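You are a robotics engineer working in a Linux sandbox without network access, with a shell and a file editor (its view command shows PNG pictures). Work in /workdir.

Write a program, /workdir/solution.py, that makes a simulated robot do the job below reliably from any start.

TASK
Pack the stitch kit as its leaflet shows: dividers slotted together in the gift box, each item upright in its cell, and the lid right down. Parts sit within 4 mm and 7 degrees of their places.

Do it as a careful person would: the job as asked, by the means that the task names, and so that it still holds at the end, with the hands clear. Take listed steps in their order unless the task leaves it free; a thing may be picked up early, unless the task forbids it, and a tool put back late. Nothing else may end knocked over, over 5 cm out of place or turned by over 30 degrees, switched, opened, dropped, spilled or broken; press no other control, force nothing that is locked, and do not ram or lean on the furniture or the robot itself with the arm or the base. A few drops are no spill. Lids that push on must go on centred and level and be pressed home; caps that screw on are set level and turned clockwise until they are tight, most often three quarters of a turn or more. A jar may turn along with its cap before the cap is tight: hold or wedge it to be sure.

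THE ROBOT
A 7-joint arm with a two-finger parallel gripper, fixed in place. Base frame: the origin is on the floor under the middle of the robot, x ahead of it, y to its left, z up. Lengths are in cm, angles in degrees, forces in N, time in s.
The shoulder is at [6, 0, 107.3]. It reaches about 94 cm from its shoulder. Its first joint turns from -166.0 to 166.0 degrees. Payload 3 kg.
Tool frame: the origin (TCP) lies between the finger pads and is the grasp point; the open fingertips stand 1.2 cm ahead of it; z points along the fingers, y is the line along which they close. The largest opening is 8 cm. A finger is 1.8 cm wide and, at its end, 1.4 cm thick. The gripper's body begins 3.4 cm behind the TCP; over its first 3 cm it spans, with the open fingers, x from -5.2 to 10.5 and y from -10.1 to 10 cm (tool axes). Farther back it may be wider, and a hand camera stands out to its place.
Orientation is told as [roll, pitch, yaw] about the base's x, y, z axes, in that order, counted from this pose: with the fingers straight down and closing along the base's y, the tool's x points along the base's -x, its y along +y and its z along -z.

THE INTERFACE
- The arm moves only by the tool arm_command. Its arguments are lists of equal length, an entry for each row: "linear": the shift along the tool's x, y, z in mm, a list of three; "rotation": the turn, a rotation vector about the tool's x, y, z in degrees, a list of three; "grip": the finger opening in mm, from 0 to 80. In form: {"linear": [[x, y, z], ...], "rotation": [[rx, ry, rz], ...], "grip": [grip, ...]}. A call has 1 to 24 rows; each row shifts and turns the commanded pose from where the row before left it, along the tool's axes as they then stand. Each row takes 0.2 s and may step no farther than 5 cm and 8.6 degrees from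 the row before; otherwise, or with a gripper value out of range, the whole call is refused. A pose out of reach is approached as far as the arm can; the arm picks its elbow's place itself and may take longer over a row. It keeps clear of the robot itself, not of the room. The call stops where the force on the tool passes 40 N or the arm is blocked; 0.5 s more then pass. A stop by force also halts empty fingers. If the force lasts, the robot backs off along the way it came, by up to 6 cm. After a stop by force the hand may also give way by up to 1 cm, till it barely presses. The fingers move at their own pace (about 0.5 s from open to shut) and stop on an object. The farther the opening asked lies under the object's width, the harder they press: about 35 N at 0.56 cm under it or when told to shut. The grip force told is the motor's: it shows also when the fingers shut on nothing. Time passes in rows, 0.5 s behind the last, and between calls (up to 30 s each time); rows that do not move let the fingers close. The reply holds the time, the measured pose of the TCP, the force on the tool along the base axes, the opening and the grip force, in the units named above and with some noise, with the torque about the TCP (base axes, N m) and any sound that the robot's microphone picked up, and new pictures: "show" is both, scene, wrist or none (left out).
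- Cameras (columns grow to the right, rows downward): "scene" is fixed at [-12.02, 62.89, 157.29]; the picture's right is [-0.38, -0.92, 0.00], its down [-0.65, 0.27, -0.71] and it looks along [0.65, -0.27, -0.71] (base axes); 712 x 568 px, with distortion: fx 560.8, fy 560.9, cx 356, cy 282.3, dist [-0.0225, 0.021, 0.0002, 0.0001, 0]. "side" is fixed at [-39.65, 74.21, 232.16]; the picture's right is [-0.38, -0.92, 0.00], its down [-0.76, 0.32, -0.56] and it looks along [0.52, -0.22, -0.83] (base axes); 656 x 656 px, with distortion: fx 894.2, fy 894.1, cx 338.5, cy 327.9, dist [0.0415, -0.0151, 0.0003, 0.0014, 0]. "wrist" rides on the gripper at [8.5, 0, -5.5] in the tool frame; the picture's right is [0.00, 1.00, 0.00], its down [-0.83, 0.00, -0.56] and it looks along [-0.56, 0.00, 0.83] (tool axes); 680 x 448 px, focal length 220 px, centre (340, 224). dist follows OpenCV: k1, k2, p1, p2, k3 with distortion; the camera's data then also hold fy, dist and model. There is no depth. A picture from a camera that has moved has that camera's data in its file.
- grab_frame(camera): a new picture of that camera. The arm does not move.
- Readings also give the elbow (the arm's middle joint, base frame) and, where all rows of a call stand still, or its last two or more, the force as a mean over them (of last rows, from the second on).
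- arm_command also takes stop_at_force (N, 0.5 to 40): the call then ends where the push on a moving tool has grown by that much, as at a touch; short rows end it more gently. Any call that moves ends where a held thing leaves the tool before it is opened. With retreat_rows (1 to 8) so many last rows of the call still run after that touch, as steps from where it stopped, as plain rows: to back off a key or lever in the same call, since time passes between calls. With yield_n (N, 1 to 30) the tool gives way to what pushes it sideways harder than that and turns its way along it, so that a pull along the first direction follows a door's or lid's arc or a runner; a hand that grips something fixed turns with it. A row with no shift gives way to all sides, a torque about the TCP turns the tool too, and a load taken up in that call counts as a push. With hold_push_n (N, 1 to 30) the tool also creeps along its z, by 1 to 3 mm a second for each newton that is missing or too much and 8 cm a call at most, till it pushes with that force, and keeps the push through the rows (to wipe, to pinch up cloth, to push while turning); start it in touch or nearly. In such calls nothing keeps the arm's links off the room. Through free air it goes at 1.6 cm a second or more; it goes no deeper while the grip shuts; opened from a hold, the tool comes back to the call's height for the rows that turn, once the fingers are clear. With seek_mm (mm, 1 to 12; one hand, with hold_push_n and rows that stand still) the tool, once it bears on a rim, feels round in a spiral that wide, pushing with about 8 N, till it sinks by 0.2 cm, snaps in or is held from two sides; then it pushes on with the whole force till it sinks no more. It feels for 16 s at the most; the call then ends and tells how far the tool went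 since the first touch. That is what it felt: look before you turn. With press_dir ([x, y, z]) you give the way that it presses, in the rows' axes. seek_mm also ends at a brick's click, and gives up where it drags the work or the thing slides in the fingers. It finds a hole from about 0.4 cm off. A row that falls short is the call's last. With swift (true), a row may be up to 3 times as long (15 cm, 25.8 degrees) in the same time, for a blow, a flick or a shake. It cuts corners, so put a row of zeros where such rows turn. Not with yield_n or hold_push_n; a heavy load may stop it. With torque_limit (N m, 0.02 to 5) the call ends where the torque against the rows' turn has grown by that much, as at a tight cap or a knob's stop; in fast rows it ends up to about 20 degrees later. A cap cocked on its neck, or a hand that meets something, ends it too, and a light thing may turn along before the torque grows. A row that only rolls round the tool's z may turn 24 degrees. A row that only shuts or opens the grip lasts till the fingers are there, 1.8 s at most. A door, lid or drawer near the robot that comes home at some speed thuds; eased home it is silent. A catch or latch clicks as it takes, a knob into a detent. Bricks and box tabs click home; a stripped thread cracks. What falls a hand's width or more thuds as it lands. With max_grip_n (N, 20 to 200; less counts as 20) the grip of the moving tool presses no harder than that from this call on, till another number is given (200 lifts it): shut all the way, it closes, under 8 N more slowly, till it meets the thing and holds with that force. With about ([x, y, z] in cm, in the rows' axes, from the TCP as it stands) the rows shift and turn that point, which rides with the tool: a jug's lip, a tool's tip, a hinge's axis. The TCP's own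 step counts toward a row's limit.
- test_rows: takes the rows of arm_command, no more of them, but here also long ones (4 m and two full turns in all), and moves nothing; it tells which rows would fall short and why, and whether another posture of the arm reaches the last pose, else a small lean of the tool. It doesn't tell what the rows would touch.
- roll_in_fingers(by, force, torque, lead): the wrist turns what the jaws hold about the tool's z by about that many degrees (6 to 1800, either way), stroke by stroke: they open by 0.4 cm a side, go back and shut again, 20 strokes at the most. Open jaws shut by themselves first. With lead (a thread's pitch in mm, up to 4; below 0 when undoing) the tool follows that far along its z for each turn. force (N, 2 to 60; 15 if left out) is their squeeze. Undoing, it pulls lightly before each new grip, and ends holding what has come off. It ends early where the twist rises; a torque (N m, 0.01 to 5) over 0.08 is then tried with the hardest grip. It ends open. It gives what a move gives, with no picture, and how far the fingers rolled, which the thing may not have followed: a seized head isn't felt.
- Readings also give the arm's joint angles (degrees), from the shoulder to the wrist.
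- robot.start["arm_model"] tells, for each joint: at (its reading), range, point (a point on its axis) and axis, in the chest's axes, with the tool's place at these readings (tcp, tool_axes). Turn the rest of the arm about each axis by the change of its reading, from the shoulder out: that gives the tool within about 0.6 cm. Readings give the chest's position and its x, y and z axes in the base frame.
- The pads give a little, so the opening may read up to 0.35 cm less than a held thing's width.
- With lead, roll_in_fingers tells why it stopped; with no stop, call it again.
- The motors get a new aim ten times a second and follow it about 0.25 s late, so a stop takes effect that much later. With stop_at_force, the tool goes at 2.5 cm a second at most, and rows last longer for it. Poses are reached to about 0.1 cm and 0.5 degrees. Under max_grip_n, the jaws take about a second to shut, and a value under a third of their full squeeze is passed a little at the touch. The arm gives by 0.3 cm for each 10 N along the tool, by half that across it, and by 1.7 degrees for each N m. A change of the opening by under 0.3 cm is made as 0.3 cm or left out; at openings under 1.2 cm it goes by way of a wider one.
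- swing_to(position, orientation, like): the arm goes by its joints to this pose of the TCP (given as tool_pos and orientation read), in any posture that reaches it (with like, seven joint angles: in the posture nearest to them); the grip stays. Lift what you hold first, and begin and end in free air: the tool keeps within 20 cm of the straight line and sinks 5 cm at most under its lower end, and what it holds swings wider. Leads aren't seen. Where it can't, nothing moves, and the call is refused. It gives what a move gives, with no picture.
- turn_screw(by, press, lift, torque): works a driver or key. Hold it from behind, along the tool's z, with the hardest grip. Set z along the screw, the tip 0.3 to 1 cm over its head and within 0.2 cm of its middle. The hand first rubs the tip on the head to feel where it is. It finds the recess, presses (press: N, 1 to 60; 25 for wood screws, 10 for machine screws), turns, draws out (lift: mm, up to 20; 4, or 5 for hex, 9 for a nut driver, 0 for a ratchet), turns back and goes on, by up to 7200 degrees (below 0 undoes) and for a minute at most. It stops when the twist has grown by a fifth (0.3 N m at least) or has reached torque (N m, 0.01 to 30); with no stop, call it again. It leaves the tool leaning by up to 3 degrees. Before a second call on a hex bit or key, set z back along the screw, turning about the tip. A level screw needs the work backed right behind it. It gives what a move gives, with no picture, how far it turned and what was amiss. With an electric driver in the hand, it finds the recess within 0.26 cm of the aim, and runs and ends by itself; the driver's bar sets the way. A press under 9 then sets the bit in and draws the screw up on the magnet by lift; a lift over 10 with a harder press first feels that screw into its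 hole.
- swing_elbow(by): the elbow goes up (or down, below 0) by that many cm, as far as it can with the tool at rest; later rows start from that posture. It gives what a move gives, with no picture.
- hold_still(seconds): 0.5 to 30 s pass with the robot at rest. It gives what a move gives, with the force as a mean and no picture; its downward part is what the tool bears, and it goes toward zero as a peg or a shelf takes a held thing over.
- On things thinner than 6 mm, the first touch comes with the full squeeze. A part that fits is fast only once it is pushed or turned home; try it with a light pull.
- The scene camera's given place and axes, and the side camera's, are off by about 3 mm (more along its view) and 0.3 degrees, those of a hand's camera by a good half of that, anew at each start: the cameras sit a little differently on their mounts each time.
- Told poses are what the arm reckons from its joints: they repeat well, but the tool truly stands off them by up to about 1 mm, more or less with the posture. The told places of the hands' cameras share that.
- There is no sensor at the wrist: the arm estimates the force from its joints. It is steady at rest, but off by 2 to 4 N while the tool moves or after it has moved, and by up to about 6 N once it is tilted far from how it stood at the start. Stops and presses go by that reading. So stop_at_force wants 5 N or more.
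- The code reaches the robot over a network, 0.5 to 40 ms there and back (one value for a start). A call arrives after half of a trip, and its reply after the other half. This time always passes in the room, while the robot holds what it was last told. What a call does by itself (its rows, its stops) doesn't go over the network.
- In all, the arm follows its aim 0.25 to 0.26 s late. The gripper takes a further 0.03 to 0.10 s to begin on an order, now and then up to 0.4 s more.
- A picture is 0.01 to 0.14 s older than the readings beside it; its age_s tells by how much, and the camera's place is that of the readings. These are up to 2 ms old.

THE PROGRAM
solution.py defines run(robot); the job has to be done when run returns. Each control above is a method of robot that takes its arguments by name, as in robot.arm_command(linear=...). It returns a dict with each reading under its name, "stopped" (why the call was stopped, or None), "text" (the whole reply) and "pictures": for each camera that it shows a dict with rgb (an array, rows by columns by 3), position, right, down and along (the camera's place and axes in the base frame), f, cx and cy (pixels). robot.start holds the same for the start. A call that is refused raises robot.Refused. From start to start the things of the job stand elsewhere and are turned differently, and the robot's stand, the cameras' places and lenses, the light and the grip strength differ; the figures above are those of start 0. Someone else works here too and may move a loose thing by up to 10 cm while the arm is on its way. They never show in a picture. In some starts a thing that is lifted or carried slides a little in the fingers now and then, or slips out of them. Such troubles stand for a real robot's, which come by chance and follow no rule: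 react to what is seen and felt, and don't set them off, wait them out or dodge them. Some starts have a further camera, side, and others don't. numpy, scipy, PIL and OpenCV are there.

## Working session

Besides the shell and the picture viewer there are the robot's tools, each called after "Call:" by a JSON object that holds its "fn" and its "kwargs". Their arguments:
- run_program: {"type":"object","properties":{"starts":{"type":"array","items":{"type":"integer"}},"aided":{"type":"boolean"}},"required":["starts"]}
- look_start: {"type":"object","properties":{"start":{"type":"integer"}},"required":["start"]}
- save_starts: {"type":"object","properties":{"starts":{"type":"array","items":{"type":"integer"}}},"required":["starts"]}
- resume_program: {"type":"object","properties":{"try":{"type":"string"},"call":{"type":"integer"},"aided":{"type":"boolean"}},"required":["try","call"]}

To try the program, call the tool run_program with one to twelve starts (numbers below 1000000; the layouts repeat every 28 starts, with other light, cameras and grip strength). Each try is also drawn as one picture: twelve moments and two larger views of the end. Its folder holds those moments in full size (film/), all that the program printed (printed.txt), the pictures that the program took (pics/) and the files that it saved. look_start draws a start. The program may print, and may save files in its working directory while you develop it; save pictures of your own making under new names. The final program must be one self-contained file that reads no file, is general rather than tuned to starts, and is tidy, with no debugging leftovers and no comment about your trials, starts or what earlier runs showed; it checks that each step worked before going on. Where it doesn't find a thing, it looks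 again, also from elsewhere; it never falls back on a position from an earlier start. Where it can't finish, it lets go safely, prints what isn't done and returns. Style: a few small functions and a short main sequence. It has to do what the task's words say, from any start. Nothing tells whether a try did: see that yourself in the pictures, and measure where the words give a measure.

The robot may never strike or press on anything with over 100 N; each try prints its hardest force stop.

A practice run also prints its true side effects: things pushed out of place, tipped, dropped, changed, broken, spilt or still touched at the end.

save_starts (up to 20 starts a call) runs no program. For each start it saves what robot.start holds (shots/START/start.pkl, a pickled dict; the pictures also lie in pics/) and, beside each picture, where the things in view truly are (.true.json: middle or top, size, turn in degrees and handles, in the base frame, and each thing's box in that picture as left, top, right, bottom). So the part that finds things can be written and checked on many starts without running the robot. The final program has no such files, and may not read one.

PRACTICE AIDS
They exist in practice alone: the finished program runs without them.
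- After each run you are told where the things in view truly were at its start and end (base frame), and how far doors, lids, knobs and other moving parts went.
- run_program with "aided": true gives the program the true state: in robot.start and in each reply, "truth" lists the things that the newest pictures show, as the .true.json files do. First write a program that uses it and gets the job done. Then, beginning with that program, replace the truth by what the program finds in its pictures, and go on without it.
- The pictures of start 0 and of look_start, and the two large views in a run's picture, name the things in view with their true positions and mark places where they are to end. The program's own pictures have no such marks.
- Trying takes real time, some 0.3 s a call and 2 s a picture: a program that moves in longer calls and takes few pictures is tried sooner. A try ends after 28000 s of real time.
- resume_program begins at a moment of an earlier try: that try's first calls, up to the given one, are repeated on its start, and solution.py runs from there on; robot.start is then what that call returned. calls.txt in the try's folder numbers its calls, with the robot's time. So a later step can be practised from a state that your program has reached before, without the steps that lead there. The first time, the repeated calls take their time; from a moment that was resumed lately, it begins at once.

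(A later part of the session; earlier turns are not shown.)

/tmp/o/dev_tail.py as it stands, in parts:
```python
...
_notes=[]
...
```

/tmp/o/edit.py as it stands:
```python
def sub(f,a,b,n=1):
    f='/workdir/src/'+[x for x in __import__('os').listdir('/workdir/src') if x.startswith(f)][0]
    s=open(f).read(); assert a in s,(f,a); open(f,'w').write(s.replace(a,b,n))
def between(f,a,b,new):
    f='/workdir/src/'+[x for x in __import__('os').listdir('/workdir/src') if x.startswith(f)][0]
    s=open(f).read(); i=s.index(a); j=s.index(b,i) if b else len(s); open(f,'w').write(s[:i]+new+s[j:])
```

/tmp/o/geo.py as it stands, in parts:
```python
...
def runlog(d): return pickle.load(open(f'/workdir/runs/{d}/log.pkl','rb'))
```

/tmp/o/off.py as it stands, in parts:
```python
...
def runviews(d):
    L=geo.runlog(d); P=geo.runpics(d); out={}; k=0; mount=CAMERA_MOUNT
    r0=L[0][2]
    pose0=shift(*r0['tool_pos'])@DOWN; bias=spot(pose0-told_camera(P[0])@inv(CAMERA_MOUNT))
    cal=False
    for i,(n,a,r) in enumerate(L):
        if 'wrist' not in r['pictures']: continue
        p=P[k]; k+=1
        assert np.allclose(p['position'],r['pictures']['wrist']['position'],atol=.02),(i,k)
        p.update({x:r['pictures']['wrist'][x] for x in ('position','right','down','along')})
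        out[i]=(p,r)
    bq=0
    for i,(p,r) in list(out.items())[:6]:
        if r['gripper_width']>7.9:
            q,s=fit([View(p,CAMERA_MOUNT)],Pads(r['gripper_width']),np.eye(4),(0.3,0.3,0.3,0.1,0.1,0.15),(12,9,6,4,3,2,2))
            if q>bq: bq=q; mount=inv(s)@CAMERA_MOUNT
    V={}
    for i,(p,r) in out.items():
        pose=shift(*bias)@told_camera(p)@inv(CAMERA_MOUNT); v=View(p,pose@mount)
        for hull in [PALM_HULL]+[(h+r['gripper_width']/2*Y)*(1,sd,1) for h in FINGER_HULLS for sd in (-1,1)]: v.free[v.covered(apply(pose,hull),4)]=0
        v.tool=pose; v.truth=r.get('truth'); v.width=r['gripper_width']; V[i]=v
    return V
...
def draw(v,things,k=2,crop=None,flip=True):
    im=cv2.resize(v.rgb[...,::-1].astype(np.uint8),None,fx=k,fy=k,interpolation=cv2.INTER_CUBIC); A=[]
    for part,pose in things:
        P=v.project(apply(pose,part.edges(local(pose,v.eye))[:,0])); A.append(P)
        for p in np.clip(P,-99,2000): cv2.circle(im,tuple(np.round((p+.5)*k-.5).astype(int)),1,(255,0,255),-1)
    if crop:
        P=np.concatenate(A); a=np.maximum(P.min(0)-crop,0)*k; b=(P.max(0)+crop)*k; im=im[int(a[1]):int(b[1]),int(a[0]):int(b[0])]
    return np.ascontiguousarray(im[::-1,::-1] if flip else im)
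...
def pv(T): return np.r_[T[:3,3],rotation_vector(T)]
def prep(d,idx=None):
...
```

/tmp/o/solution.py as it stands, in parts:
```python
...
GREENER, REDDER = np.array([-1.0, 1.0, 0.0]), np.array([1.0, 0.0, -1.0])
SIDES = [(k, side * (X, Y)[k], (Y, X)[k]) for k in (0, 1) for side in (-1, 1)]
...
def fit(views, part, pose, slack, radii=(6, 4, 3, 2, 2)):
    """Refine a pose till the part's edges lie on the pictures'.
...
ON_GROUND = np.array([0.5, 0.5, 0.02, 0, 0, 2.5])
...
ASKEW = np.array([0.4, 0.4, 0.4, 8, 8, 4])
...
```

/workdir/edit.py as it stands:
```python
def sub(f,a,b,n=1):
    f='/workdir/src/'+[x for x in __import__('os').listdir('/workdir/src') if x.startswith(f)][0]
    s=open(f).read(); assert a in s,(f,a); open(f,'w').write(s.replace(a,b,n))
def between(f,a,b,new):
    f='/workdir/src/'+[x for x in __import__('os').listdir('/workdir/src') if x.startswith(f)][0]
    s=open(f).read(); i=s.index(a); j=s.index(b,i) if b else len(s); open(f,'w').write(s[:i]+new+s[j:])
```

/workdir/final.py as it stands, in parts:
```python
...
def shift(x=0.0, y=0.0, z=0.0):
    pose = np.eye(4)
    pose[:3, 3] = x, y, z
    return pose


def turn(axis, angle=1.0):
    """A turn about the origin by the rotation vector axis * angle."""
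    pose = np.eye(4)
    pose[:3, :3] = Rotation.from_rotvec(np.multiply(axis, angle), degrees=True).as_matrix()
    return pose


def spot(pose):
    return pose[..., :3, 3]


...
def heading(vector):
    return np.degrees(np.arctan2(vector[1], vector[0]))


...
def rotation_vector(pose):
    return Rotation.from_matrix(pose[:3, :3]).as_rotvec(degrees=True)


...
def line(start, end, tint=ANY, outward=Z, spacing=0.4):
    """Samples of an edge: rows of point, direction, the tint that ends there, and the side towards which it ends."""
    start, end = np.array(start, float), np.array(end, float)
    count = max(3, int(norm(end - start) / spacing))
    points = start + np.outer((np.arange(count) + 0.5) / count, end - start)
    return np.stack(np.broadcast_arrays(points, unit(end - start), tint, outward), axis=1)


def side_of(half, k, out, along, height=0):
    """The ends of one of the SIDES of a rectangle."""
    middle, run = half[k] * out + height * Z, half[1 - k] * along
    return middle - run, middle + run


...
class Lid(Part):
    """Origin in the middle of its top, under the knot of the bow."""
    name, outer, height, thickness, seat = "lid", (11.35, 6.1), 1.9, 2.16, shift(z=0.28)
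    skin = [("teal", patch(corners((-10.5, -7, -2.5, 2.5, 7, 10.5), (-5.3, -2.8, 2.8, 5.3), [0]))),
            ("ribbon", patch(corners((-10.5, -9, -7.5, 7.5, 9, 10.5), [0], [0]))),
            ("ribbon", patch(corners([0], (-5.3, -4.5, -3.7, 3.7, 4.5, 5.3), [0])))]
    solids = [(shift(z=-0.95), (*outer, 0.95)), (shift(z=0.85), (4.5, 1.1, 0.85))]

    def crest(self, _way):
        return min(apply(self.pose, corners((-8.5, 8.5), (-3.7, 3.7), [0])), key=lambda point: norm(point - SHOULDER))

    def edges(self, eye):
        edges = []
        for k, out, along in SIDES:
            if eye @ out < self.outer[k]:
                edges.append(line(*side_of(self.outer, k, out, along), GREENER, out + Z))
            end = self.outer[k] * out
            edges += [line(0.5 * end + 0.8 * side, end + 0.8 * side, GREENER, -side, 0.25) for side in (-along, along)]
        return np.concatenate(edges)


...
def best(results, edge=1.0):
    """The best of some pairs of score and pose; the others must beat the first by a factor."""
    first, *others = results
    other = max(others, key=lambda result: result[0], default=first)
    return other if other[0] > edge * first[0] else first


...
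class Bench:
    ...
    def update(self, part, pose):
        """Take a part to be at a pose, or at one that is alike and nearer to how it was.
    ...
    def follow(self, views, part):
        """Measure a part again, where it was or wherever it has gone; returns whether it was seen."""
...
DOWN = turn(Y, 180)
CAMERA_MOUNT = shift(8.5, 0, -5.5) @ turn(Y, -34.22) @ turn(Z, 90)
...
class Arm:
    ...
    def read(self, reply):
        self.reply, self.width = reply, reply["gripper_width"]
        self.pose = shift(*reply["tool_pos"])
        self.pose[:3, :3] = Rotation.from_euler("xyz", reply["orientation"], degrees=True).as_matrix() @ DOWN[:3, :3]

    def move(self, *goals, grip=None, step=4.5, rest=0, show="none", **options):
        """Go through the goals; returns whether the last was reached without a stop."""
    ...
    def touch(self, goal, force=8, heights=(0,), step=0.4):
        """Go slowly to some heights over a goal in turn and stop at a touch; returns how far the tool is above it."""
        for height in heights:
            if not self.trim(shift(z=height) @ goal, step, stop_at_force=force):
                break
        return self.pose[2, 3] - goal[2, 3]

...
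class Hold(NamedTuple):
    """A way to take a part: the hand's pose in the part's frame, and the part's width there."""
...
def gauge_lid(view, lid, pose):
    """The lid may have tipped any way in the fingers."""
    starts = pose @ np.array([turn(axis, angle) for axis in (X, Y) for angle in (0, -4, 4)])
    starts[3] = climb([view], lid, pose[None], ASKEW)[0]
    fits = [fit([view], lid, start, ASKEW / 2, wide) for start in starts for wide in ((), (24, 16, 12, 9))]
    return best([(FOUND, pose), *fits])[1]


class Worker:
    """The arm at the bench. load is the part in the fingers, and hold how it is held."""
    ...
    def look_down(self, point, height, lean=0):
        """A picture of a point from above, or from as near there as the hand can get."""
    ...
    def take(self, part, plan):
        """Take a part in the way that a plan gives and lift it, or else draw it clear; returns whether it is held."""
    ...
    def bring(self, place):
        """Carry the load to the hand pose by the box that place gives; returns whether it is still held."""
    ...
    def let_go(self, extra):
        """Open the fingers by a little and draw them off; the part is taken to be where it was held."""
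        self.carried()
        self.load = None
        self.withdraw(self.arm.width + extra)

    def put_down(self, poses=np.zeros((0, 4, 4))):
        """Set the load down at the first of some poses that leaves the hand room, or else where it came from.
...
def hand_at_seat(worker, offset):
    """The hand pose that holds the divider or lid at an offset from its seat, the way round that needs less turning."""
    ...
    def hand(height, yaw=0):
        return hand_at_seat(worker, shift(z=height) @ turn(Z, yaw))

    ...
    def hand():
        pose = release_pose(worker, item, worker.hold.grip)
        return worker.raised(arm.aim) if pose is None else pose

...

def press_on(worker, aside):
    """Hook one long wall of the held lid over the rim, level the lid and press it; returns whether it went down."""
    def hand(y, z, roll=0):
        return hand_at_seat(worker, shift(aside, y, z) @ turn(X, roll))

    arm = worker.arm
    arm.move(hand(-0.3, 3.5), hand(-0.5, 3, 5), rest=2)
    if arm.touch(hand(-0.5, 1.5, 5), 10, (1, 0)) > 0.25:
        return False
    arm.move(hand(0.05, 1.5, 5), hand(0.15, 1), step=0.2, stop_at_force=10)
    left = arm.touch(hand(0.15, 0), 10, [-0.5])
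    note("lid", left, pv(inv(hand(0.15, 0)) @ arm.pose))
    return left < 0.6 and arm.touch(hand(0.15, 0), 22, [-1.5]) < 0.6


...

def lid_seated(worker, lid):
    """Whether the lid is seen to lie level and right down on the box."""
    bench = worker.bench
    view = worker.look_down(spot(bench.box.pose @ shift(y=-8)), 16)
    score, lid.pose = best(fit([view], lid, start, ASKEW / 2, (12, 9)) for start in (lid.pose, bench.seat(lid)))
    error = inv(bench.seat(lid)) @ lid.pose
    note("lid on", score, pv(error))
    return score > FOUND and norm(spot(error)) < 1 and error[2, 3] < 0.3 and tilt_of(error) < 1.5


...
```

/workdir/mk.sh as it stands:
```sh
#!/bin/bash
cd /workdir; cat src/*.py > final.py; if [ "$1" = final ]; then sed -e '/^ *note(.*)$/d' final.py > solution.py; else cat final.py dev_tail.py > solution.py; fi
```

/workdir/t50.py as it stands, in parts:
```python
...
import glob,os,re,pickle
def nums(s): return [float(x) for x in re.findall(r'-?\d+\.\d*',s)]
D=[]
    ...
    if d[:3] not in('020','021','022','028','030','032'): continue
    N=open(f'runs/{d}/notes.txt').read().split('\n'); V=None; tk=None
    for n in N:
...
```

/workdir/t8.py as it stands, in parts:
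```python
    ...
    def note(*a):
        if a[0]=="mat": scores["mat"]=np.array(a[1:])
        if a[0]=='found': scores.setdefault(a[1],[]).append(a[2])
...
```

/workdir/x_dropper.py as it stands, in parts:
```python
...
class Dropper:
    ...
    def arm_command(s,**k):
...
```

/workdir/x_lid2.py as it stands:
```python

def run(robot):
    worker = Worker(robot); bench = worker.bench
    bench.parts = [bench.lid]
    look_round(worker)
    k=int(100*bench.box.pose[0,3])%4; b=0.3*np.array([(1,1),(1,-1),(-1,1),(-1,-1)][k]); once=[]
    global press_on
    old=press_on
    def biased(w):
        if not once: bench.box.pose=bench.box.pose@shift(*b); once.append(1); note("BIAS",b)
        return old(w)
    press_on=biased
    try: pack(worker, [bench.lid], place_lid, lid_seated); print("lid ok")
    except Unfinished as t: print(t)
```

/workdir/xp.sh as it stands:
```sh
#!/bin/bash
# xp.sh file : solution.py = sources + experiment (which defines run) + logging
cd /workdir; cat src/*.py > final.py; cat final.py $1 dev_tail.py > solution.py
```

Call:
{"fn": "resume_program", "kwargs": {"try": "038_start129", "call": 227, "aided": true}}

```text
start 129: the program ran to its end; ended at 550 s after 13 calls; force stops 0; side effects: kit lid is still touched; picture: runs/041_start129/film.png
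truly, at the start (base frame, cm): teal gift box middle [63.3, 27.9, 77.2], turned -45.0 degrees; long divider middle [53.7, 18.4, 76.4], turned -45.0 degrees; short divider middle [69.3, 9.2, 76.4], turned 45.0 degrees; short divider middle [73.0, 5.5, 76.4], turned 45.0 degrees; short divider middle [76.7, 1.8, 76.4], turned 45.0 degrees; short divider middle [80.3, -1.9, 76.4], turned 45.0 degrees; red thread spool middle [35.3, 38.4, 76.8], turned -46.0 degrees; yellow thread spool middle [44.5, 60.4, 76.8], turned -126.0 degrees; green thread spool middle [28.7, 41.6, 76.8], turned 92.0 degrees; blue thread spool middle [60.5, 19.5, 76.8], turned 43.0 degrees; purple thread spool middle [47.2, 41.4, 76.8], turned -178.0 degrees; black thread spool middle [41.7, 56.7, 76.8], turned -141.0 degrees; pink bead pot middle [59.2, 49.0, 76.7], turned -128.0 degrees; brass thimble middle [49.0, 18.9, 76.0], turned -142.0 degrees; orange tape measure middle [37.0, 53.0, 75.7], turned -81.0 degrees; silver pin tin middle [32.0, 49.3, 75.7], turned 171.0 degrees
truly, at the end (base frame, cm): teal gift box middle [64.0, 26.9, 77.2], turned -45.0 degrees; gift box lid middle [64.0, 27.1, 81.3], turned -45.0 degrees; stitch kit board middle [62.2, 26.9, 74.9], turned -45.0 degrees; stitch kit leaflet middle [79.7, 55.5, 87.3], turned -38.0 degrees
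[{'name': 'gift box lid', 'centre': [64.5, 27.6, 81.6], 'size': [22.6, 12.1, 3.7], 'yaw': -45.0, 'tilt': 4, 'foot_top_z': [79.2, 83.9]}] 13
start tool [26.21 62.53 82.94] [10.9, 0.1, -44.8] [3.1, -1.8, 2.7] box (array([26.3 , 64.63, 77.2 ]), -45.0, 0) lid (array([26.09, 65.12, 81.5 ]), -45.0, 4)
({'name': 'gift box lid', 'centre': [64.5, 27.6, 81.5], 'size': [22.6, 12.1, 3.7], 'yaw': -45.0, 'tilt': 4, 'foot_top_z': [79.2, 83.9]}, {'name': 'teal gift box', 'centre': [64.3, 27.1, 77.2], 'size': [21.8, 11.3, 4.6], 'yaw': -45.0, 'tilt': 0, 'foot_top_z': [74.9, 79.5]})
0 tool [26.2  62.32 82.87] [10.9, 0.1, -44.6] [2.6, -1.0, 2.8] box (array([26.3 , 64.63, 77.2 ]), -45.0, 0) lid (array([26.09, 64.84, 81.5 ]), -45.0, 4)
1 tool [26.17 62.22 82.88] [10.9, 0.2, -44.6] [3.1, -0.6, 3.1] box (array([26.23, 64.56, 77.2 ]), -45.0, 0) lid (array([26.09, 64.84, 81.5 ]), -45.0, 4)
2 tool [26.16 62.01 82.88] [10.8, 0.3, -44.6] [2.7, 0.3, 3.2] box (array([26.16, 64.35, 77.2 ]), -45.0, 0) lid (array([26.09, 64.56, 81.5 ]), -45.0, 4)
[{'name': 'gift box lid', 'centre': [64.1, 27.2, 81.5], 'size': [22.6, 12.1, 3.7], 'yaw': -45.0, 'tilt': 4, 'foot_top_z': [79.1, 83.9]}]
3 tool [26.27 61.95 82.67] [11.8, 0.4, -44.6] [-1.6, 0.5, 1.8] box (array([26.16, 64.35, 77.2 ]), -45.0, 0) lid (array([26.16, 64.49, 81.3 ]), -45.0, 3)
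4 tool [26.21 61.91 82.53] [12.8, 0.4, -44.5] [-0.1, -0.1, 2.8] box (array([26.16, 64.35, 77.2 ]), -45.0, 0) lid (array([26.09, 64.56, 81.2 ]), -45.0, 2)
5 tool [26.21 61.86 82.5 ] [13.6, 0.6, -44.8] [0.3, 0.7, 2.4] box (array([26.23, 64.28, 77.2 ]), -45.0, 0) lid (array([26.09, 64.56, 81.2 ]), -45.0, 1)
6 tool [26.2  61.81 82.49] [14.3, 0.5, -44.8] [-0.2, 0.1, 7.2] box (array([26.23, 64.28, 77.2 ]), -45.0, 0) lid (array([26.09, 64.42, 81.3 ]), -45.0, 0)
[{'name': 'gift box lid', 'centre': [64.0, 27.1, 81.3], 'size': [22.6, 12.1, 3.7], 'yaw': -45.0, 'tilt': 0, 'foot_top_z': [79.4, 83.2]}]
[{'name': 'gift box lid', 'centre': [64.0, 27.1, 81.3], 'size': [22.6, 12.1, 3.7], 'yaw': -45.0, 'tilt': 0, 'foot_top_z': [79.4, 83.2]}] 4
end tool [26.19 61.81 82.49] [14.2, 0.5, -44.8] [-0.1, 0.4, 7.0] box (array([26.23, 64.28, 77.2 ]), -45.0, 0) lid (array([26.09, 64.42, 81.3 ]), -45.0, 0)
```

```bash
cd /workdir && for d in runs/03[4-6]_*; do echo "$d $(awk '/lid plan/{f=1} f' $d/notes.txt | grep -E "take lid|held lid|\] lid [0-9-]|lid on" | sed -e 's/^\[[0-9]*\]//' -e 's/\] \[.*/]/' -e 's/  */ /g' -e 's/\] lid/lid/' | sed -E 's/(lid -?[0-9.]+) \[[^]]*\]$/\1/' | tr '\n' '|')"; done | cut -c6-260; awk '/lid plan/{f=1} f' runs/036_start96/notes.txt | cut -c1-150
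```

```text
034_start72  take lid 0.02| held lid [-0.03 -0.01 0.14 -0.83 -0.01 -0.02] | lid 0.59| lid on 0.84 [ 0.01 0.25 -0.02 -0.25 0.15 -0.08]|
034_start73  take lid 0.03| take lid 0.04| held lid [-0.18 -0.07 -0.1 0.61 0.34 -0.2 ] | lid -0.04| lid on 0.84 [-0.21 -0.07 -0.02 -0.19 0.05 0.06]|
034_start74  take lid -0.14| held lid [-0.14 0.01 0.02 -1.32 0.17 -0.02] | lid 0.12| lid on 0.84 [-0.17 -0.03 -0.06 -0.36 -0.28 -0.24]|
034_start75  take lid -0.07| held lid [ 0.02 -0. 0.18 -1.66 -0.16 -0.1 ] | lid 0.17| lid on 0.83 [ 0.07 -0.07 -0.01 -0.36 0.43 179.98]|
034_start76  take lid -0.06| held lid [-0.1 -0.01 0.07 -0.49 -0.01 0.01] | lid 0.05| lid on 0.84 [ -0.02 -0.02 -0. -0.21 -0.39 -179.9 ]|
034_start77  take lid -0.01| take lid 0.01| held lid [ 0.03 0.02 0.2 -1.22 0.2 0.06] | lid 0.15| lid on 0.83 [ 0.07 0.09 -0.06 0.27 1.06 179.78]|
034_start78  take lid -0.04| held lid [ 0.06 0.01 0.01 0.2 0.15 -0.15] | lid -0.04| lid on 0.82 [ 0.14 -0.1 -0.07 -0.59 -0.11 0.08]|
034_start79  take lid 0.01| held lid [-0.17 -0.09 -0.18 -2.48 0.15 -0.13] SLID| lid -0.15| lid on 0.84 [-0.25 -0.11 -0.03 -0.23 0.15 -0.04]|
034_start80  take lid -0.18| held lid [-0.12 -0. 0.14 -1.31 0.28 0.24] | lid 0.18| lid on 0.83 [ 0.01 0.22 -0.01 -0. -0.02 0.02]|
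034_start81  take lid -0.02| held lid [ 0.03 0. -0.03 0.05 0.01 0.1 ] | lid -0.03| lid on 0.84 [ 0.15 0.03 -0.03 -0.43 -0.07 -0.15]|
034_start82  take lid -0.06| held lid [-0.21 -0.06 -0.05 0.33 0.24 -0.11] | lid 0.02| lid on 0.84 [-0.32 -0.07 -0.01 -0.21 0.19 -0.26]|
034_start83  take lid -0.11| held lid [-0.24 0. 0.2 -1.93 0.02 -0.1 ] | lid 0.17| lid on 0.81 [-0.19 0.2 -0.01 -0.11 0.1 0.08]|
035_start84  take lid 0.01| held lid [-0.26 -0.07 -0.13 0.51 0.35 0.01] | lid 0.36| lid on 0.83 [-0.22 -0.07 -0.06 -0.29 -0.12 -0.16]|
035_start85  take lid 0.07| held lid [ 0. 0.01 0.17 -1.89 0.03 0. ] | lid 0.32| lid on 0.83 [ 0.06 0.04 -0.03 -0.48 0.85 179.87]|
035_start86  take lid 0.06| held lid [-0. -0.01 0.07 0.06 -0.08 0.04] | lid 0.01| lid on 0.82 [ 0.03 -0.04 -0.05 -0.42 0.14 0.03]|
035_start87  take lid -0.04| held lid [ 0.02 -0.01 0.14 -0.87 0.32 0.09] | lid 0.17| lid on 0.84 [ 0.1 0.13 -0.01 -0.28 -0.15 -0.21]|
035_start88 
035_start89  take lid -0.14| held lid [ 0.08 0. 0.02 0.05 0.05 -0.15] | lid -0.02| lid on 0.84 [ 0.15 0.04 -0.05 -0.21 0.06 0. ]|
035_start90  take lid -0.20| held lid [-0.24 -0.08 -0.1 0.49 0.28 0.13] | lid -0.13| lid on 0.84 [-0.24 -0.18 -0.03 -0.31 -0.02 0.12]|
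035_start91  take lid -0.15| held lid [ 0. 0.01 0.03 -0.1 -0.17 0.16] | lid 0.01| lid on 0.79 [ 0.04 -0.05 -0.01 0.12 0.51 179.83]|
035_start92  take lid 0.03| held lid [ 0.08 -0. 0.1 -0.59 0.3 0.18] | lid 0.03| lid on 0.83 [ 0.11 0.01 -0.03 -0.31 -0.13 -0.27]|
035_start93  take lid -0.02| held lid [-0.12 -0.02 0.13 -0.6 -0.46 -0.04] | lid 0.16| lid on 0.84 [-0.07 0.06 0.03 0.01 0.06 0.29]|
035_start94  take lid 0.05| held lid [ 0.08 0. 0.06 -0.26 0.19 -0.14] | lid 0.06| lid on 0.82 [ 0.12 -0.02 -0.04 -0.46 0.03 0.02]|
035_start95  take lid 0.01| held lid [-0.16 -0.07 -0.16 0.67 0.15 -0.14] | lid -0.07| lid on 0.83 [-0.09 -0.1 -0.06 -0.39 -0.18 0.11]|
036_start100  take lid 0.02| held lid [ 0.02 -0. 0.06 -0.52 0.23 -0.08] | lid 0.03| lid on 0.83 [ 0.1 -0.04 -0.04 -0.53 -0.01 0.29]|
036_start101  take lid 0.06| held lid [-0.12 -0.06 -0.12 0.37 0.2 -0.35] | lid -0.04| lid on 0.83 [-0.22 -0.16 -0.04 -0.48 0.02 0.21]|
036_start102  take lid -0.18| held lid [ 0.09 0.01 0.03 0.01 -0.1 -0.02] | lid 0.06| lid on 0.84 [ 0.14 -0.04 -0.02 -0.39 -0.01 0.11]|
036_start103  take lid -0.12| held lid [ 0.03 0. 0.06 0.26 0.04 -0.09] | lid 0.00| lid on 0.84 [ 0.01 -0.11 -0.04 -0.12 -0.44 -179.99]|
036_start104  take lid -0.06| held lid [-0.07 -0.01 0.15 -0.58 0.14 0.04] | lid 0.08| lid on 0.84 [-0. 0.07 -0.05 -0.26 0.01 0.21]|
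036_start105  take lid -0.13| held lid [-0.07 -0.01 0.06 -0.49 0.13 0.1 ] | lid 0.06| lid on 0.82 [ 0.06 -0.04 -0.03 -0.39 -0.03 -0.23]|
036_start110  take lid 0.04| held lid [-0.21 -0.05 -0.11 0.22 0.1 -0.04] | lid 0.00| lid on 0.84 [-0.31 -0.16 -0.04 -0.34 0. 0.08]|
036_start116  take lid -0.20| held lid [-0.15 -0.07 -0.02 0.09 0.11 -0.14] | lid -0.02| lid on 0.84 [-0.2 -0.13 -0.03 -0.43 0.03 0.01]|
036_start96  take lid -0.16| held lid [ 0.12 -0.15 -0.14 -6.16 -0.17 -0.26] SLID| lid 1.27| held lid [ 0.01 -0. 0. -0.1 -0.03 0.11] | held lid [-0.05 -0.01 0.09 -0.4 -0.53 -0.07] | lid 0.37| lid on 0.77 [ 0.09 -2.13 0.52 -0.04 -16.73 178.86]| take lid -0.
036_start97  take lid -0.04| held lid [-0.17 -0.07 -0.12 0.93 0.18 0.12] | lid 0.25| lid on 0.84 [-0.22 -0.06 -0.05 -0.35 0.04 -0.56]|
036_start98  take lid 0.02| held lid [-0.18 -0.06 -0.13 0.46 0.35 -0.25] | lid -0.11| lid on 0.81 [ -0.09 -0.09 -0.05 0.07 -0.3 -179.85]|
036_start99  take lid 0.07| held lid [-0.06 -0. 0.01 -0.11 -0.06 0.1 ] | lid -0.01| lid on 0.83 [ 0. 0.07 0.01 -0.14 0.25 -0.17]|
[232] lid plan [  0.     2.66   1.15 -14.78  23.86  -3.14]
[233] follow lid 0.80 [-0.01  0.05 -0.03  0.    0.    0.02]
[233] lid plan [  0.     2.66   1.15 -14.78  23.86  -3.14]
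[235] take lid -0.16 [  0.     2.66   1.15 -14.78  23.86  -3.14] [  88.43   22.68   78.2  -155.84   68.58  -41.95]
[236] closed 7.26
[238] held lid [ 0.12 -0.15 -0.14 -6.16 -0.17 -0.26] SLID
[238] follow gift box 0.66 [-0.19 -0.25 -0.    0.   -0.    0.28]
[238]    then 0.66 [-0.19 -0.25 -0.    0.   -0.    0.28]
[243] STOP stopped in row 3: the force on the tool changed by as much as was asked; the commanded pose now lies on the row's line, as far along as the
[243] lid 1.27 [ 0.54 -0.23 -1.13 -0.58 -0.03 -0.22]
[245] held lid [ 0.01 -0.    0.   -0.1  -0.03  0.11] 
[245] follow gift box 0.72 [-0.04 -0.64 -0.    0.   -0.    0.5 ]
[245]    then 0.72 [-0.04 -0.64 -0.    0.   -0.    0.5 ]
[246] held lid [-0.05 -0.01  0.09 -0.4  -0.53 -0.07] 
[246] follow gift box 0.72 [-0.   -0.07  0.    0.   -0.    0.03]
[246]    then 0.72 [-0.   -0.07  0.    0.   -0.    0.03]
[251] STOP stopped in row 3: the held thing left the tool; the commanded pose is now the measured one F=[-0.4, -1.9, 0.4] z=[64.43, 36.05, 82.06]
[251] lid 0.37 [ 0.17 -0.14 -0.3   0.22  0.14  0.21]
[252] STOP stopped in row 5: the force on the tool changed by as much as was asked; the commanded pose now lies on the row's line, as far along as the
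[255] lid on 0.77 [  0.09  -2.13   0.52  -0.04 -16.73 178.86]
[256] follow gift box 0.48 [ 0.14  0.28 -0.01 -0.    0.   -0.35]
[256]    then 0.48 [ 0.14  0.28 -0.01 -0.    0.   -0.35]
[256] lid plan [ 0.   0.   1.4  0.  -0.   0. ]
[257] follow lid 0.67 [ 0.14  0.04 -0.12  0.81  0.09 -0.01]
[257]    then 0.67 [ 0.14  0.04 -0.12  0.81  0.09 -0.01]
[257] lid plan [ 0.   0.   1.4  0.  -0.   0. ]
[259] take lid -0.04 [ 0.   0.   1.4  0.  -0.   0. ] [  64.61   36.36   81.82 -157.84   65.26   -5.74]
[260] closed 2.13
[262] held lid [ 0.02 -0.01  0.1  -0.58  0.02  0.17] 
[262] follow gift box 0.52 [-0.07 -0.12 -0.04  0.   -0.   -0.14]
[262]    then 0.52 [-0.07 -0.12 -0.04  0.   -0.   -0.14]
[267]  [0.05 0.05 0.43]
[267] lid -0.07 [-0.   -0.07  0.07  0.08  0.17 -0.16]
[268] STOP stopped in row 4: the force on the tool changed by as much as was asked; the commanded pose now lies on the row's line, as far along as the
[271] lid on 0.82 [   0.1     0.08   -0.07    0.1    -0.9  -179.79]
```

```bash
cd /workdir && export OMP_NUM_THREADS=1 OPENBLAS_NUM_THREADS=1 && ./mk.sh && sed -i 's/(12,9,6,4,3,2,2))/(12,9))/' off.py && cat > l1.py <<'EOF'
from off import *
import re,glob,os,pickle
def nums(s): return [float(x) for x in re.findall(r'-?\d+\.\d*',s)]
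def tool(r):
    p=shift(*r['tool_pos']); p[:3,:3]=Rotation.from_euler("xyz",r["orientation"],degrees=True).as_matrix()@DOWN[:3,:3]; return p
out=[]
for d in sorted(os.path.basename(x) for x in glob.glob('runs/03[4568]_*')):
    N=open(f'runs/{d}/notes.txt').read().split('\n')
    h=[i for i,n in enumerate(N) if 'held lid' in n]
    if not h: continue
    tk=[n for n in N[:h[0]] if 'take lid' in n][-1]; v=nums(tk); c=int(tk[1:tk.index(']')]); L=geo.runlog(d)
    grip=shift(*v[1:4])@turn(v[4:7])@DOWN; hand=shift(*v[7:10])@turn(v[10:13])
    closed=tool(L[c+1][2]); miss=inv(hand)@closed; miss=shift(miss[0,3],0,miss[2,3])@turn(Y,rotation_vector(miss)[1])
    V,T,views,b=prep(d); k=int(N[h[0]][1:N[h[0]].index(']')]); view=V[k]
    pre=V[max(i for i in V if i<c)]
    out.append((d,view,view.tool@inv(grip@miss),abs(v[2])>1,pre,hand@inv(grip)))
pickle.dump(out,open('lidviews.pkl','wb')); print(len(out))
EOF
time python3 l1.py && cat > l2.py <<'EOF'
from off import *
import pickle
D=pickle.load(open('lidviews.pkl','rb'))
d,view,pose,wall,pre,p0=D[-1]
lid=Lid()
g=gauge_lid(view,lid,pose)
a=draw(view,[(lid,pose)],2,flip=False); b=draw(view,[(lid,g)],2,flip=False)
cv2.imwrite('v/a.png',np.vstack([a[150:750],b[150:750]])); print(pv(inv(pose)@g))
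EOF
python3 l2.py
```

```text
36
[-0.26 -0.08 -0.19  0.61  0.21 -0.03]
real	8m24.482s
user	7m23.663s
sys	0m9.344s
```

View /workdir/v/a.png

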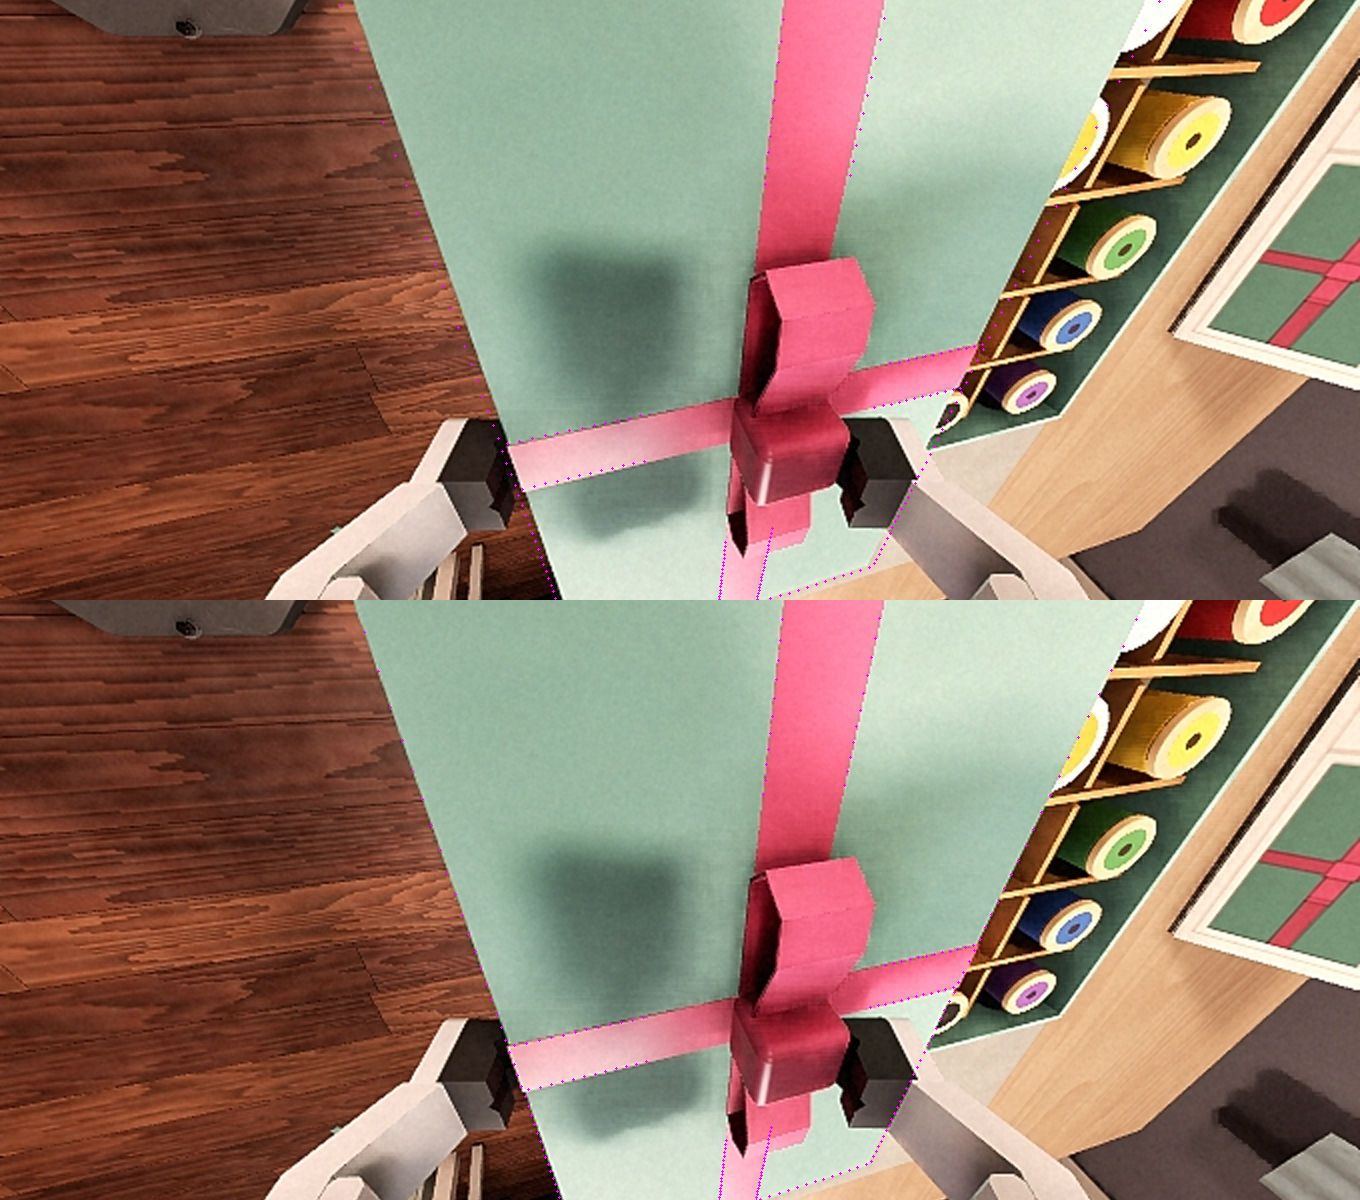

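```bash
cd /workdir && export OMP_NUM_THREADS=1 OPENBLAS_NUM_THREADS=1 && cat > l3.py <<'EOF'
from off import *
import pickle,itertools
D=pickle.load(open('lidviews.pkl','rb'))
base=Lid.edges
def run(ox,oy,rz,hw=0.8):
    class L2(Lid):
        outer=(ox,oy)
        def edges(self,eye):
            edges=[]
            for k,out,along in SIDES:
                if eye@out<self.outer[k]: edges.append(line(*side_of(self.outer,k,out,along),GREENER,out+Z))
                end=self.outer[k]*out
                edges+=[line(0.5*end+hw*side+rz*Z,end+hw*side+rz*Z,GREENER,-side,0.25) for side in (-along,along)]
            return np.concatenate(edges)
    lid=L2(); R={0:[],1:[]}; T={0:[],1:[]}
    for d,view,pose,wall,pre,p0 in D:
        if d in('036_start96','034_start79'): continue
        s0,p1=fit([pre],lid,p0,ON_GROUND)
        s2,p2=fit([pre],lid,p1,ASKEW)
        e=inv(p0)@p1; e=shift(e[0,3],0,0)
        start=pose@e
        s,g=best(fit([view],lid,start@turn(X,a),ASKEW/2,w) for a in (0,-2) for w in ((),(12,9)))
        R[int(wall)].append([s,*pv(inv(start)@g)]); T[int(wall)].append([s0,*pv(inv(p0)@p1)[[0,1,5]],*pv(inv(p1)@p2)[:3]])
    print(ox,oy,rz,hw)
    for w in (0,1): print('   ','wall' if w else 'knot',np.mean(R[w],0),'sd',np.std(R[w],0)[1:4],'table',np.mean(T[w],0))
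for a in [(11.35,6.1,0),(11.3,6.05,0),(11.25,6.0,0),(11.25,6.0,.05),(11.2,5.95,.05),(11.25,6.0,.05,.75)]: run(*a)
EOF
time python3 l3.py
```

```text
11.35 6.1 0 0.8
    knot [ 0.66 -0.02 -0.    0.08 -0.54  0.05  0.  ] sd [0.08 0.01 0.07] table [ 0.8   0.    0.   -0.01 -0.   -0.   -0.01]
    wall [ 0.69 -0.18 -0.07 -0.11  0.48  0.23 -0.1 ] sd [0.05 0.01 0.04] table [ 0.83 -0.01 -0.   -0.    0.   -0.    0.  ]
11.3 6.05 0 0.8
    knot [ 0.67 -0.03 -0.    0.12 -0.38  0.04  0.  ] sd [0.07 0.01 0.06] table [ 0.81 -0.02  0.   -0.01 -0.01 -0.    0.03]
    wall [ 0.7  -0.15 -0.04 -0.06  0.5   0.2  -0.08] sd [0.04 0.01 0.04] table [ 0.83  0.02  0.03 -0.01  0.02  0.01  0.03]
11.25 6.0 0 0.8
    knot [ 0.67 -0.05 -0.    0.17 -0.26  0.04  0.  ] sd [0.1  0.01 0.05] table [ 0.76 -0.04  0.   -0.01 -0.03 -0.    0.08]
    wall [ 0.71 -0.11 -0.   -0.01  0.52  0.17 -0.07] sd [0.04 0.01 0.04] table [ 0.79  0.04  0.04 -0.02  0.04  0.03  0.07]
11.25 6.0 0.05 0.8
    knot [ 0.66 -0.08 -0.    0.16 -0.18  0.05  0.01] sd [0.12 0.01 0.05] table [ 0.76 -0.06  0.   -0.01 -0.03 -0.    0.08]
    wall [ 0.71 -0.09  0.01 -0.03  0.3   0.22 -0.08] sd [0.04 0.01 0.04] table [ 0.8   0.07  0.06 -0.01  0.04  0.02  0.06]
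11.2 5.95 0.05 0.8
    knot [ 0.65 -0.13 -0.    0.21 -0.1   0.1   0.02] sd [0.14 0.01 0.06] table [ 0.62 -0.05  0.   -0.01 -0.08 -0.    0.18]
    wall [ 0.7  -0.03  0.04  0.02  0.33  0.18 -0.07] sd [0.05 0.01 0.04] table [ 0.7   0.07  0.07 -0.01  0.09  0.06  0.13]
11.25 6.0 0.05 0.75
    knot [ 0.57 -0.16 -0.02  0.24 -0.63 -0.06 -0.05] sd [0.17 0.03 0.08] table [ 0.66 -0.06 -0.   -0.   -0.04 -0.    0.08]
    wall [ 0.58 -0.06  0.02 -0.03  0.18  0.23 -0.11] sd [0.06 0.01 0.05] table [0.73 0.07 0.07 0.02 0.05 0.02 0.06]
real	0m41.641s
user	0m37.855s
sys	0m0.731s
```

```bash
cd /workdir && export OMP_NUM_THREADS=1 OPENBLAS_NUM_THREADS=1 && python3 - <<'EOF'
from edit import *
sub('20','"lid", (11.35, 6.1), 1.9','"lid", (11.3, 6.05), 1.9')
between('70','def press_on(worker, aside):','def lid_seated','''def press_on(worker, side):
    """Hook a corner of the held lid over the box, draw it snug, level the lid and press it.

    side (1 or -1) picks the corner. Returns whether the lid went down.
    """
    def hand(inward, height, tipped=0):
        lower_edge = shift(side * inward, side * inward, height - Lid.height) @ turn((6, -3, 0), side * tipped)
        return hand_at_seat(worker, lower_edge @ shift(z=Lid.height))

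    arm = worker.arm
    arm.move(hand(-0.5, 4, 1), rest=2)
    if arm.touch(hand(-0.5, 2, 1), 10, (1, 0)) > 0.25:
        return False
    arm.move(hand(0.2, 2, 1), hand(0.3, 0.9), step=0.2, stop_at_force=10)
    left = arm.touch(hand(0.2, 0), 10, [-0.5])
    note("lid", left, pv(inv(hand(0.2, 0)) @ arm.pose))
    return left < 0.6 and arm.touch(hand(0.2, 0), 22, [-1.5]) < 0.6


def place_lid(worker, lid):
    """Take the lid and press it on. Past it the box shows only at a slant, so that is measured from above first."""
    arm, bench, box = worker.arm, worker.bench, worker.bench.box
    bench.follow([worker.look_down(spot(box.pose), 14)], box)
    from_above = box.pose
    if not worker.take(lid, lid_plan):
        return
    for side in (1, -1):
        if not worker.bring(lambda: shift(*-15 * box.pose[:3, 1]) @ hand_at_seat(worker, shift(z=4))):
            return
        if side == 1 and norm(spot(box.pose - from_above)) < 0.6:
            bench.update(box, from_above)
        if press_on(worker, side):
            worker.let_go(1.2)
            return
        arm.move(shift(z=2.5) @ arm.aim, step=1)
    worker.put_down()


''')
EOF
grep -E "\] (box|calibrated)" runs/038_start129/notes.txt; cat > x_lid.py <<'EOF'


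def rig(robot, cal):
    r = robot.arm_command(linear=[[0,0,-15]]*2+[[0,0,0]]*2, rotation=[[0,0,0]]*4, grip=[0]*4, show="wrist")
    robot.start = r
    w = Worker(robot); w.arm.grip = 0
    w.arm.mount = inv(shift(*cal[:3]) @ turn(cal[3:])) @ CAMERA_MOUNT
    t = [t for t in r['truth'] if 'teal gift' in t['name']][0]
    w.bench.box.pose = shift(*t['centre']) @ turn(Z, t['yaw']) @ shift(z=2.3)
    w.bench.mat.pose = w.bench.box.pose @ shift(0, -1.6, -4.6)
    return w

def tb(w):
    t = [t for t in w.arm.reply['truth'] if 'teal gift' in t['name']][0]; c = t['centre']
    return np.round([(c[0]-c[1])*.7071, (c[0]+c[1])*.7071, t['yaw']], 2)

def run(robot):
    w = rig(robot, np.array([0.08,-0.06,0.07,0.07,0,-0.09])); b = w.bench; box = b.box
    w.load, w.hold = b.lid, Hold(shift(0, 2.66, 1.15) @ turn((0, 23.49, 178.46)) @ DOWN, 7.55)
    for side, e in [(1,(0,0,0)),(-1,(0,0,0)),(1,(.25,.25,0)),(-1,(-.25,-.25,0)),(1,(-.25,-.25,0)),(-1,(.25,.25,0)),(1,(.25,-.25,0)),(-1,(.25,-.25,0)),(1,(0,0,1)),(-1,(0,0,-1))]:
        w.bring(lambda: shift(*-15 * box.pose[:3, 1]) @ hand_at_seat(w, shift(z=4)))
        h = w.hold; t0 = tb(w); bp = spot(box.pose)
        w.hold = Hold(shift(e[0], e[1]) @ turn(Z, e[2]) @ h.grip, h.width)
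        ok = press_on(w, side); t1 = tb(w)
        w.hold = h
        w.arm.move(shift(z=3.5) @ w.arm.aim, step=1)
        print(side, e, ok, 'boxerr', np.round([(bp[0]-bp[1])*.7071, (bp[0]+bp[1])*.7071, heading(box.pose[:3,0])]-t0, 2), 'moved', np.round(t1-t0,2), np.round(tb(w)-t1,2), np.round(spot(h.grip),2), _notes[-3:] if not ok else '')
EOF
./xp.sh x_lid.py
```

```text
[5] calibrated 0.96 [ 0.08 -0.06  0.07  0.07  0.   -0.09]
[11] box [ 63.35  27.83  79.52  -0.    -0.   -44.96] mat [-0.02 -1.54 -4.6  -0.   -0.   -0.03] [40. 17.] leaflet [-7.22 22.19 -5.5  -0.   -0.    5.76] [1.   1.11 1.26]
```

Call:
{"fn": "resume_program", "kwargs": {"try": "038_start129", "call": 227, "aided": true}}

```text
start 129: the program ran to its end; ended at 705 s after 82 calls; force stops 0; side effects: kit lid is still touched; picture: runs/042_start129/film.png
truly, at the start (base frame, cm): teal gift box middle [63.3, 27.9, 77.2], turned -45.0 degrees; long divider middle [53.7, 18.4, 76.4], turned -45.0 degrees; short divider middle [69.3, 9.2, 76.4], turned 45.0 degrees; short divider middle [73.0, 5.5, 76.4], turned 45.0 degrees; short divider middle [76.7, 1.8, 76.4], turned 45.0 degrees; short divider middle [80.3, -1.9, 76.4], turned 45.0 degrees; red thread spool middle [35.3, 38.4, 76.8], turned -46.0 degrees; yellow thread spool middle [44.5, 60.4, 76.8], turned -126.0 degrees; green thread spool middle [28.7, 41.6, 76.8], turned 92.0 degrees; blue thread spool middle [60.5, 19.5, 76.8], turned 43.0 degrees; purple thread spool middle [47.2, 41.4, 76.8], turned -178.0 degrees; black thread spool middle [41.7, 56.7, 76.8], turned -141.0 degrees; pink bead pot middle [59.2, 49.0, 76.7], turned -128.0 degrees; brass thimble middle [49.0, 18.9, 76.0], turned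 -142.0 degrees; orange tape measure middle [37.0, 53.0, 75.7], turned -81.0 degrees; silver pin tin middle [32.0, 49.3, 75.7], turned 171.0 degrees
truly, at the end (base frame, cm): teal gift box middle [64.0, 28.1, 77.2], turned -47.0 degrees; long divider middle [64.0, 28.1, 76.8], turned -48.0 degrees; short divider middle [62.5, 29.7, 76.8], turned 44.0 degrees; short divider middle [59.6, 32.9, 76.8], turned 42.0 degrees; short divider middle [65.4, 26.5, 76.8], turned 43.0 degrees; short divider middle [68.4, 23.4, 76.8], turned 42.0 degrees; red thread spool middle [60.2, 36.3, 77.2], turned -48.0 degrees; purple thread spool middle [71.9, 23.6, 77.2], turned 179.0 degrees; black thread spool middle [67.8, 19.8, 77.2], turned -159.0 degrees; pink bead pot middle [56.1, 32.6, 77.1], turned -130.0 degrees; brass thimble middle [62.0, 26.2, 76.4], turned -128.0 degrees; orange tape measure middle [64.9, 23.2, 76.1], turned -99.0 degrees; white beeswax tin middle [59.1, 29.2, 77.8], turned -32.0 degrees; gift box lid middle [63.9, 28.1, 83.5], turned -47.0 degrees; stitch kit board middle [62.2, 26.9, 74.9], turned -45.0 degrees; stitch kit leaflet middle [79.7, 55.5, 87.3], turned -38.0 degrees
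1 (0, 0, 0) True boxerr [-0.03 -0.06 -0.03] moved [-0.42 -0.28  0.  ] [0. 0. 0.] [0.14 2.72 1.25] 
-1 (0, 0, 0) True boxerr [-0.04  0.01 -0.35] moved [0.07 0.21 0.  ] [0. 0. 0.] [-0.02  2.68  1.14] 
1 (0.25, 0.25, 0) True boxerr [-0.01  0.01 -0.76] moved [-0.57 -0.43 -1.  ] [0. 0. 0.] [-0.03  2.68  1.14] 
-1 (-0.25, -0.25, 0) True boxerr [ 0.04 -0.04 -0.14] moved [0.43 0.43 0.  ] [0. 0. 0.] [-0.02  2.68  1.15] 
1 (-0.25, -0.25, 0) True boxerr [ 0.05 -0.06 -0.41] moved [0. 0. 0.] [0. 0. 0.] [-0.03  2.67  1.15] 
-1 (0.25, 0.25, 0) True boxerr [ 0.05 -0.02 -0.6 ] moved [ 0.07 -0.07  0.  ] [0. 0. 0.] [-0.03  2.67  1.16] 
1 (0.25, -0.25, 0) True boxerr [-0.04  0.02 -0.61] moved [-0.57  0.    0.  ] [ 0.  0. -1.] [-0.02  2.66  1.17] 
-1 (0.25, -0.25, 0) True boxerr [0.19 0.07 0.16] moved [0.15 0.56 0.  ] [0. 0. 0.] [-0.03  2.66  1.17] 
1 (0, 0, 1) True boxerr [-0.02  0.01 -0.04] moved [-0.36 -0.21  1.  ] [0. 0. 0.] [-0.02  2.66  1.18] 
-1 (0, 0, -1) True boxerr [ 0.07  0.02 -0.32] moved [ 0.21  0.35 -2.  ] [ 0.07 -0.07  1.  ] [-0.01  2.66  1.19]
```

```bash
cd /workdir && grep -E "calibrated|take lid|held lid" runs/036_start104/notes.txt; python3 - <<'EOF'
import re
N=open('/workdir/runs/036_start104/notes.txt').read().split('\n')
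nums=lambda s:[float(x) for x in re.findall(r'-?\d+\.\d*',s)]
cal=nums([n for n in N if 'calibrated' in n][-1])[1:]; tk=nums([n for n in N if 'take lid' in n][-1])
s=open('/workdir/x_lid.py').read()
s=s.replace('[0.08,-0.06,0.07,0.07,0,-0.09]',str(cal)).replace('Hold(shift(0, 2.66, 1.15) @ turn((0, 23.49, 178.46)) @ DOWN, 7.55)',f'Hold(shift(*{tk[1:4]}) @ turn({tk[4:7]}) @ DOWN, 2.16)')
s=s.replace("_notes[-3:] if not ok else ''","np.round(rotation_vector(h.grip@DOWN),1), _notes[-3:] if not ok else ''")
open('/workdir/x_lid2.py','w').write(s)
EOF
./xp.sh x_lid2.py
```

```text
[3] calibrated 0.98 [ 0.06  0.19  0.18 -0.01 -0.    0.01]
[218] take lid -0.06 [ 0.   0.   1.4  0.  -0.   0. ] [  81.42   19.6    78.25 -164.99   71.96    0.  ]
[221] held lid [-0.07 -0.01  0.15 -0.58  0.14  0.04] 
```

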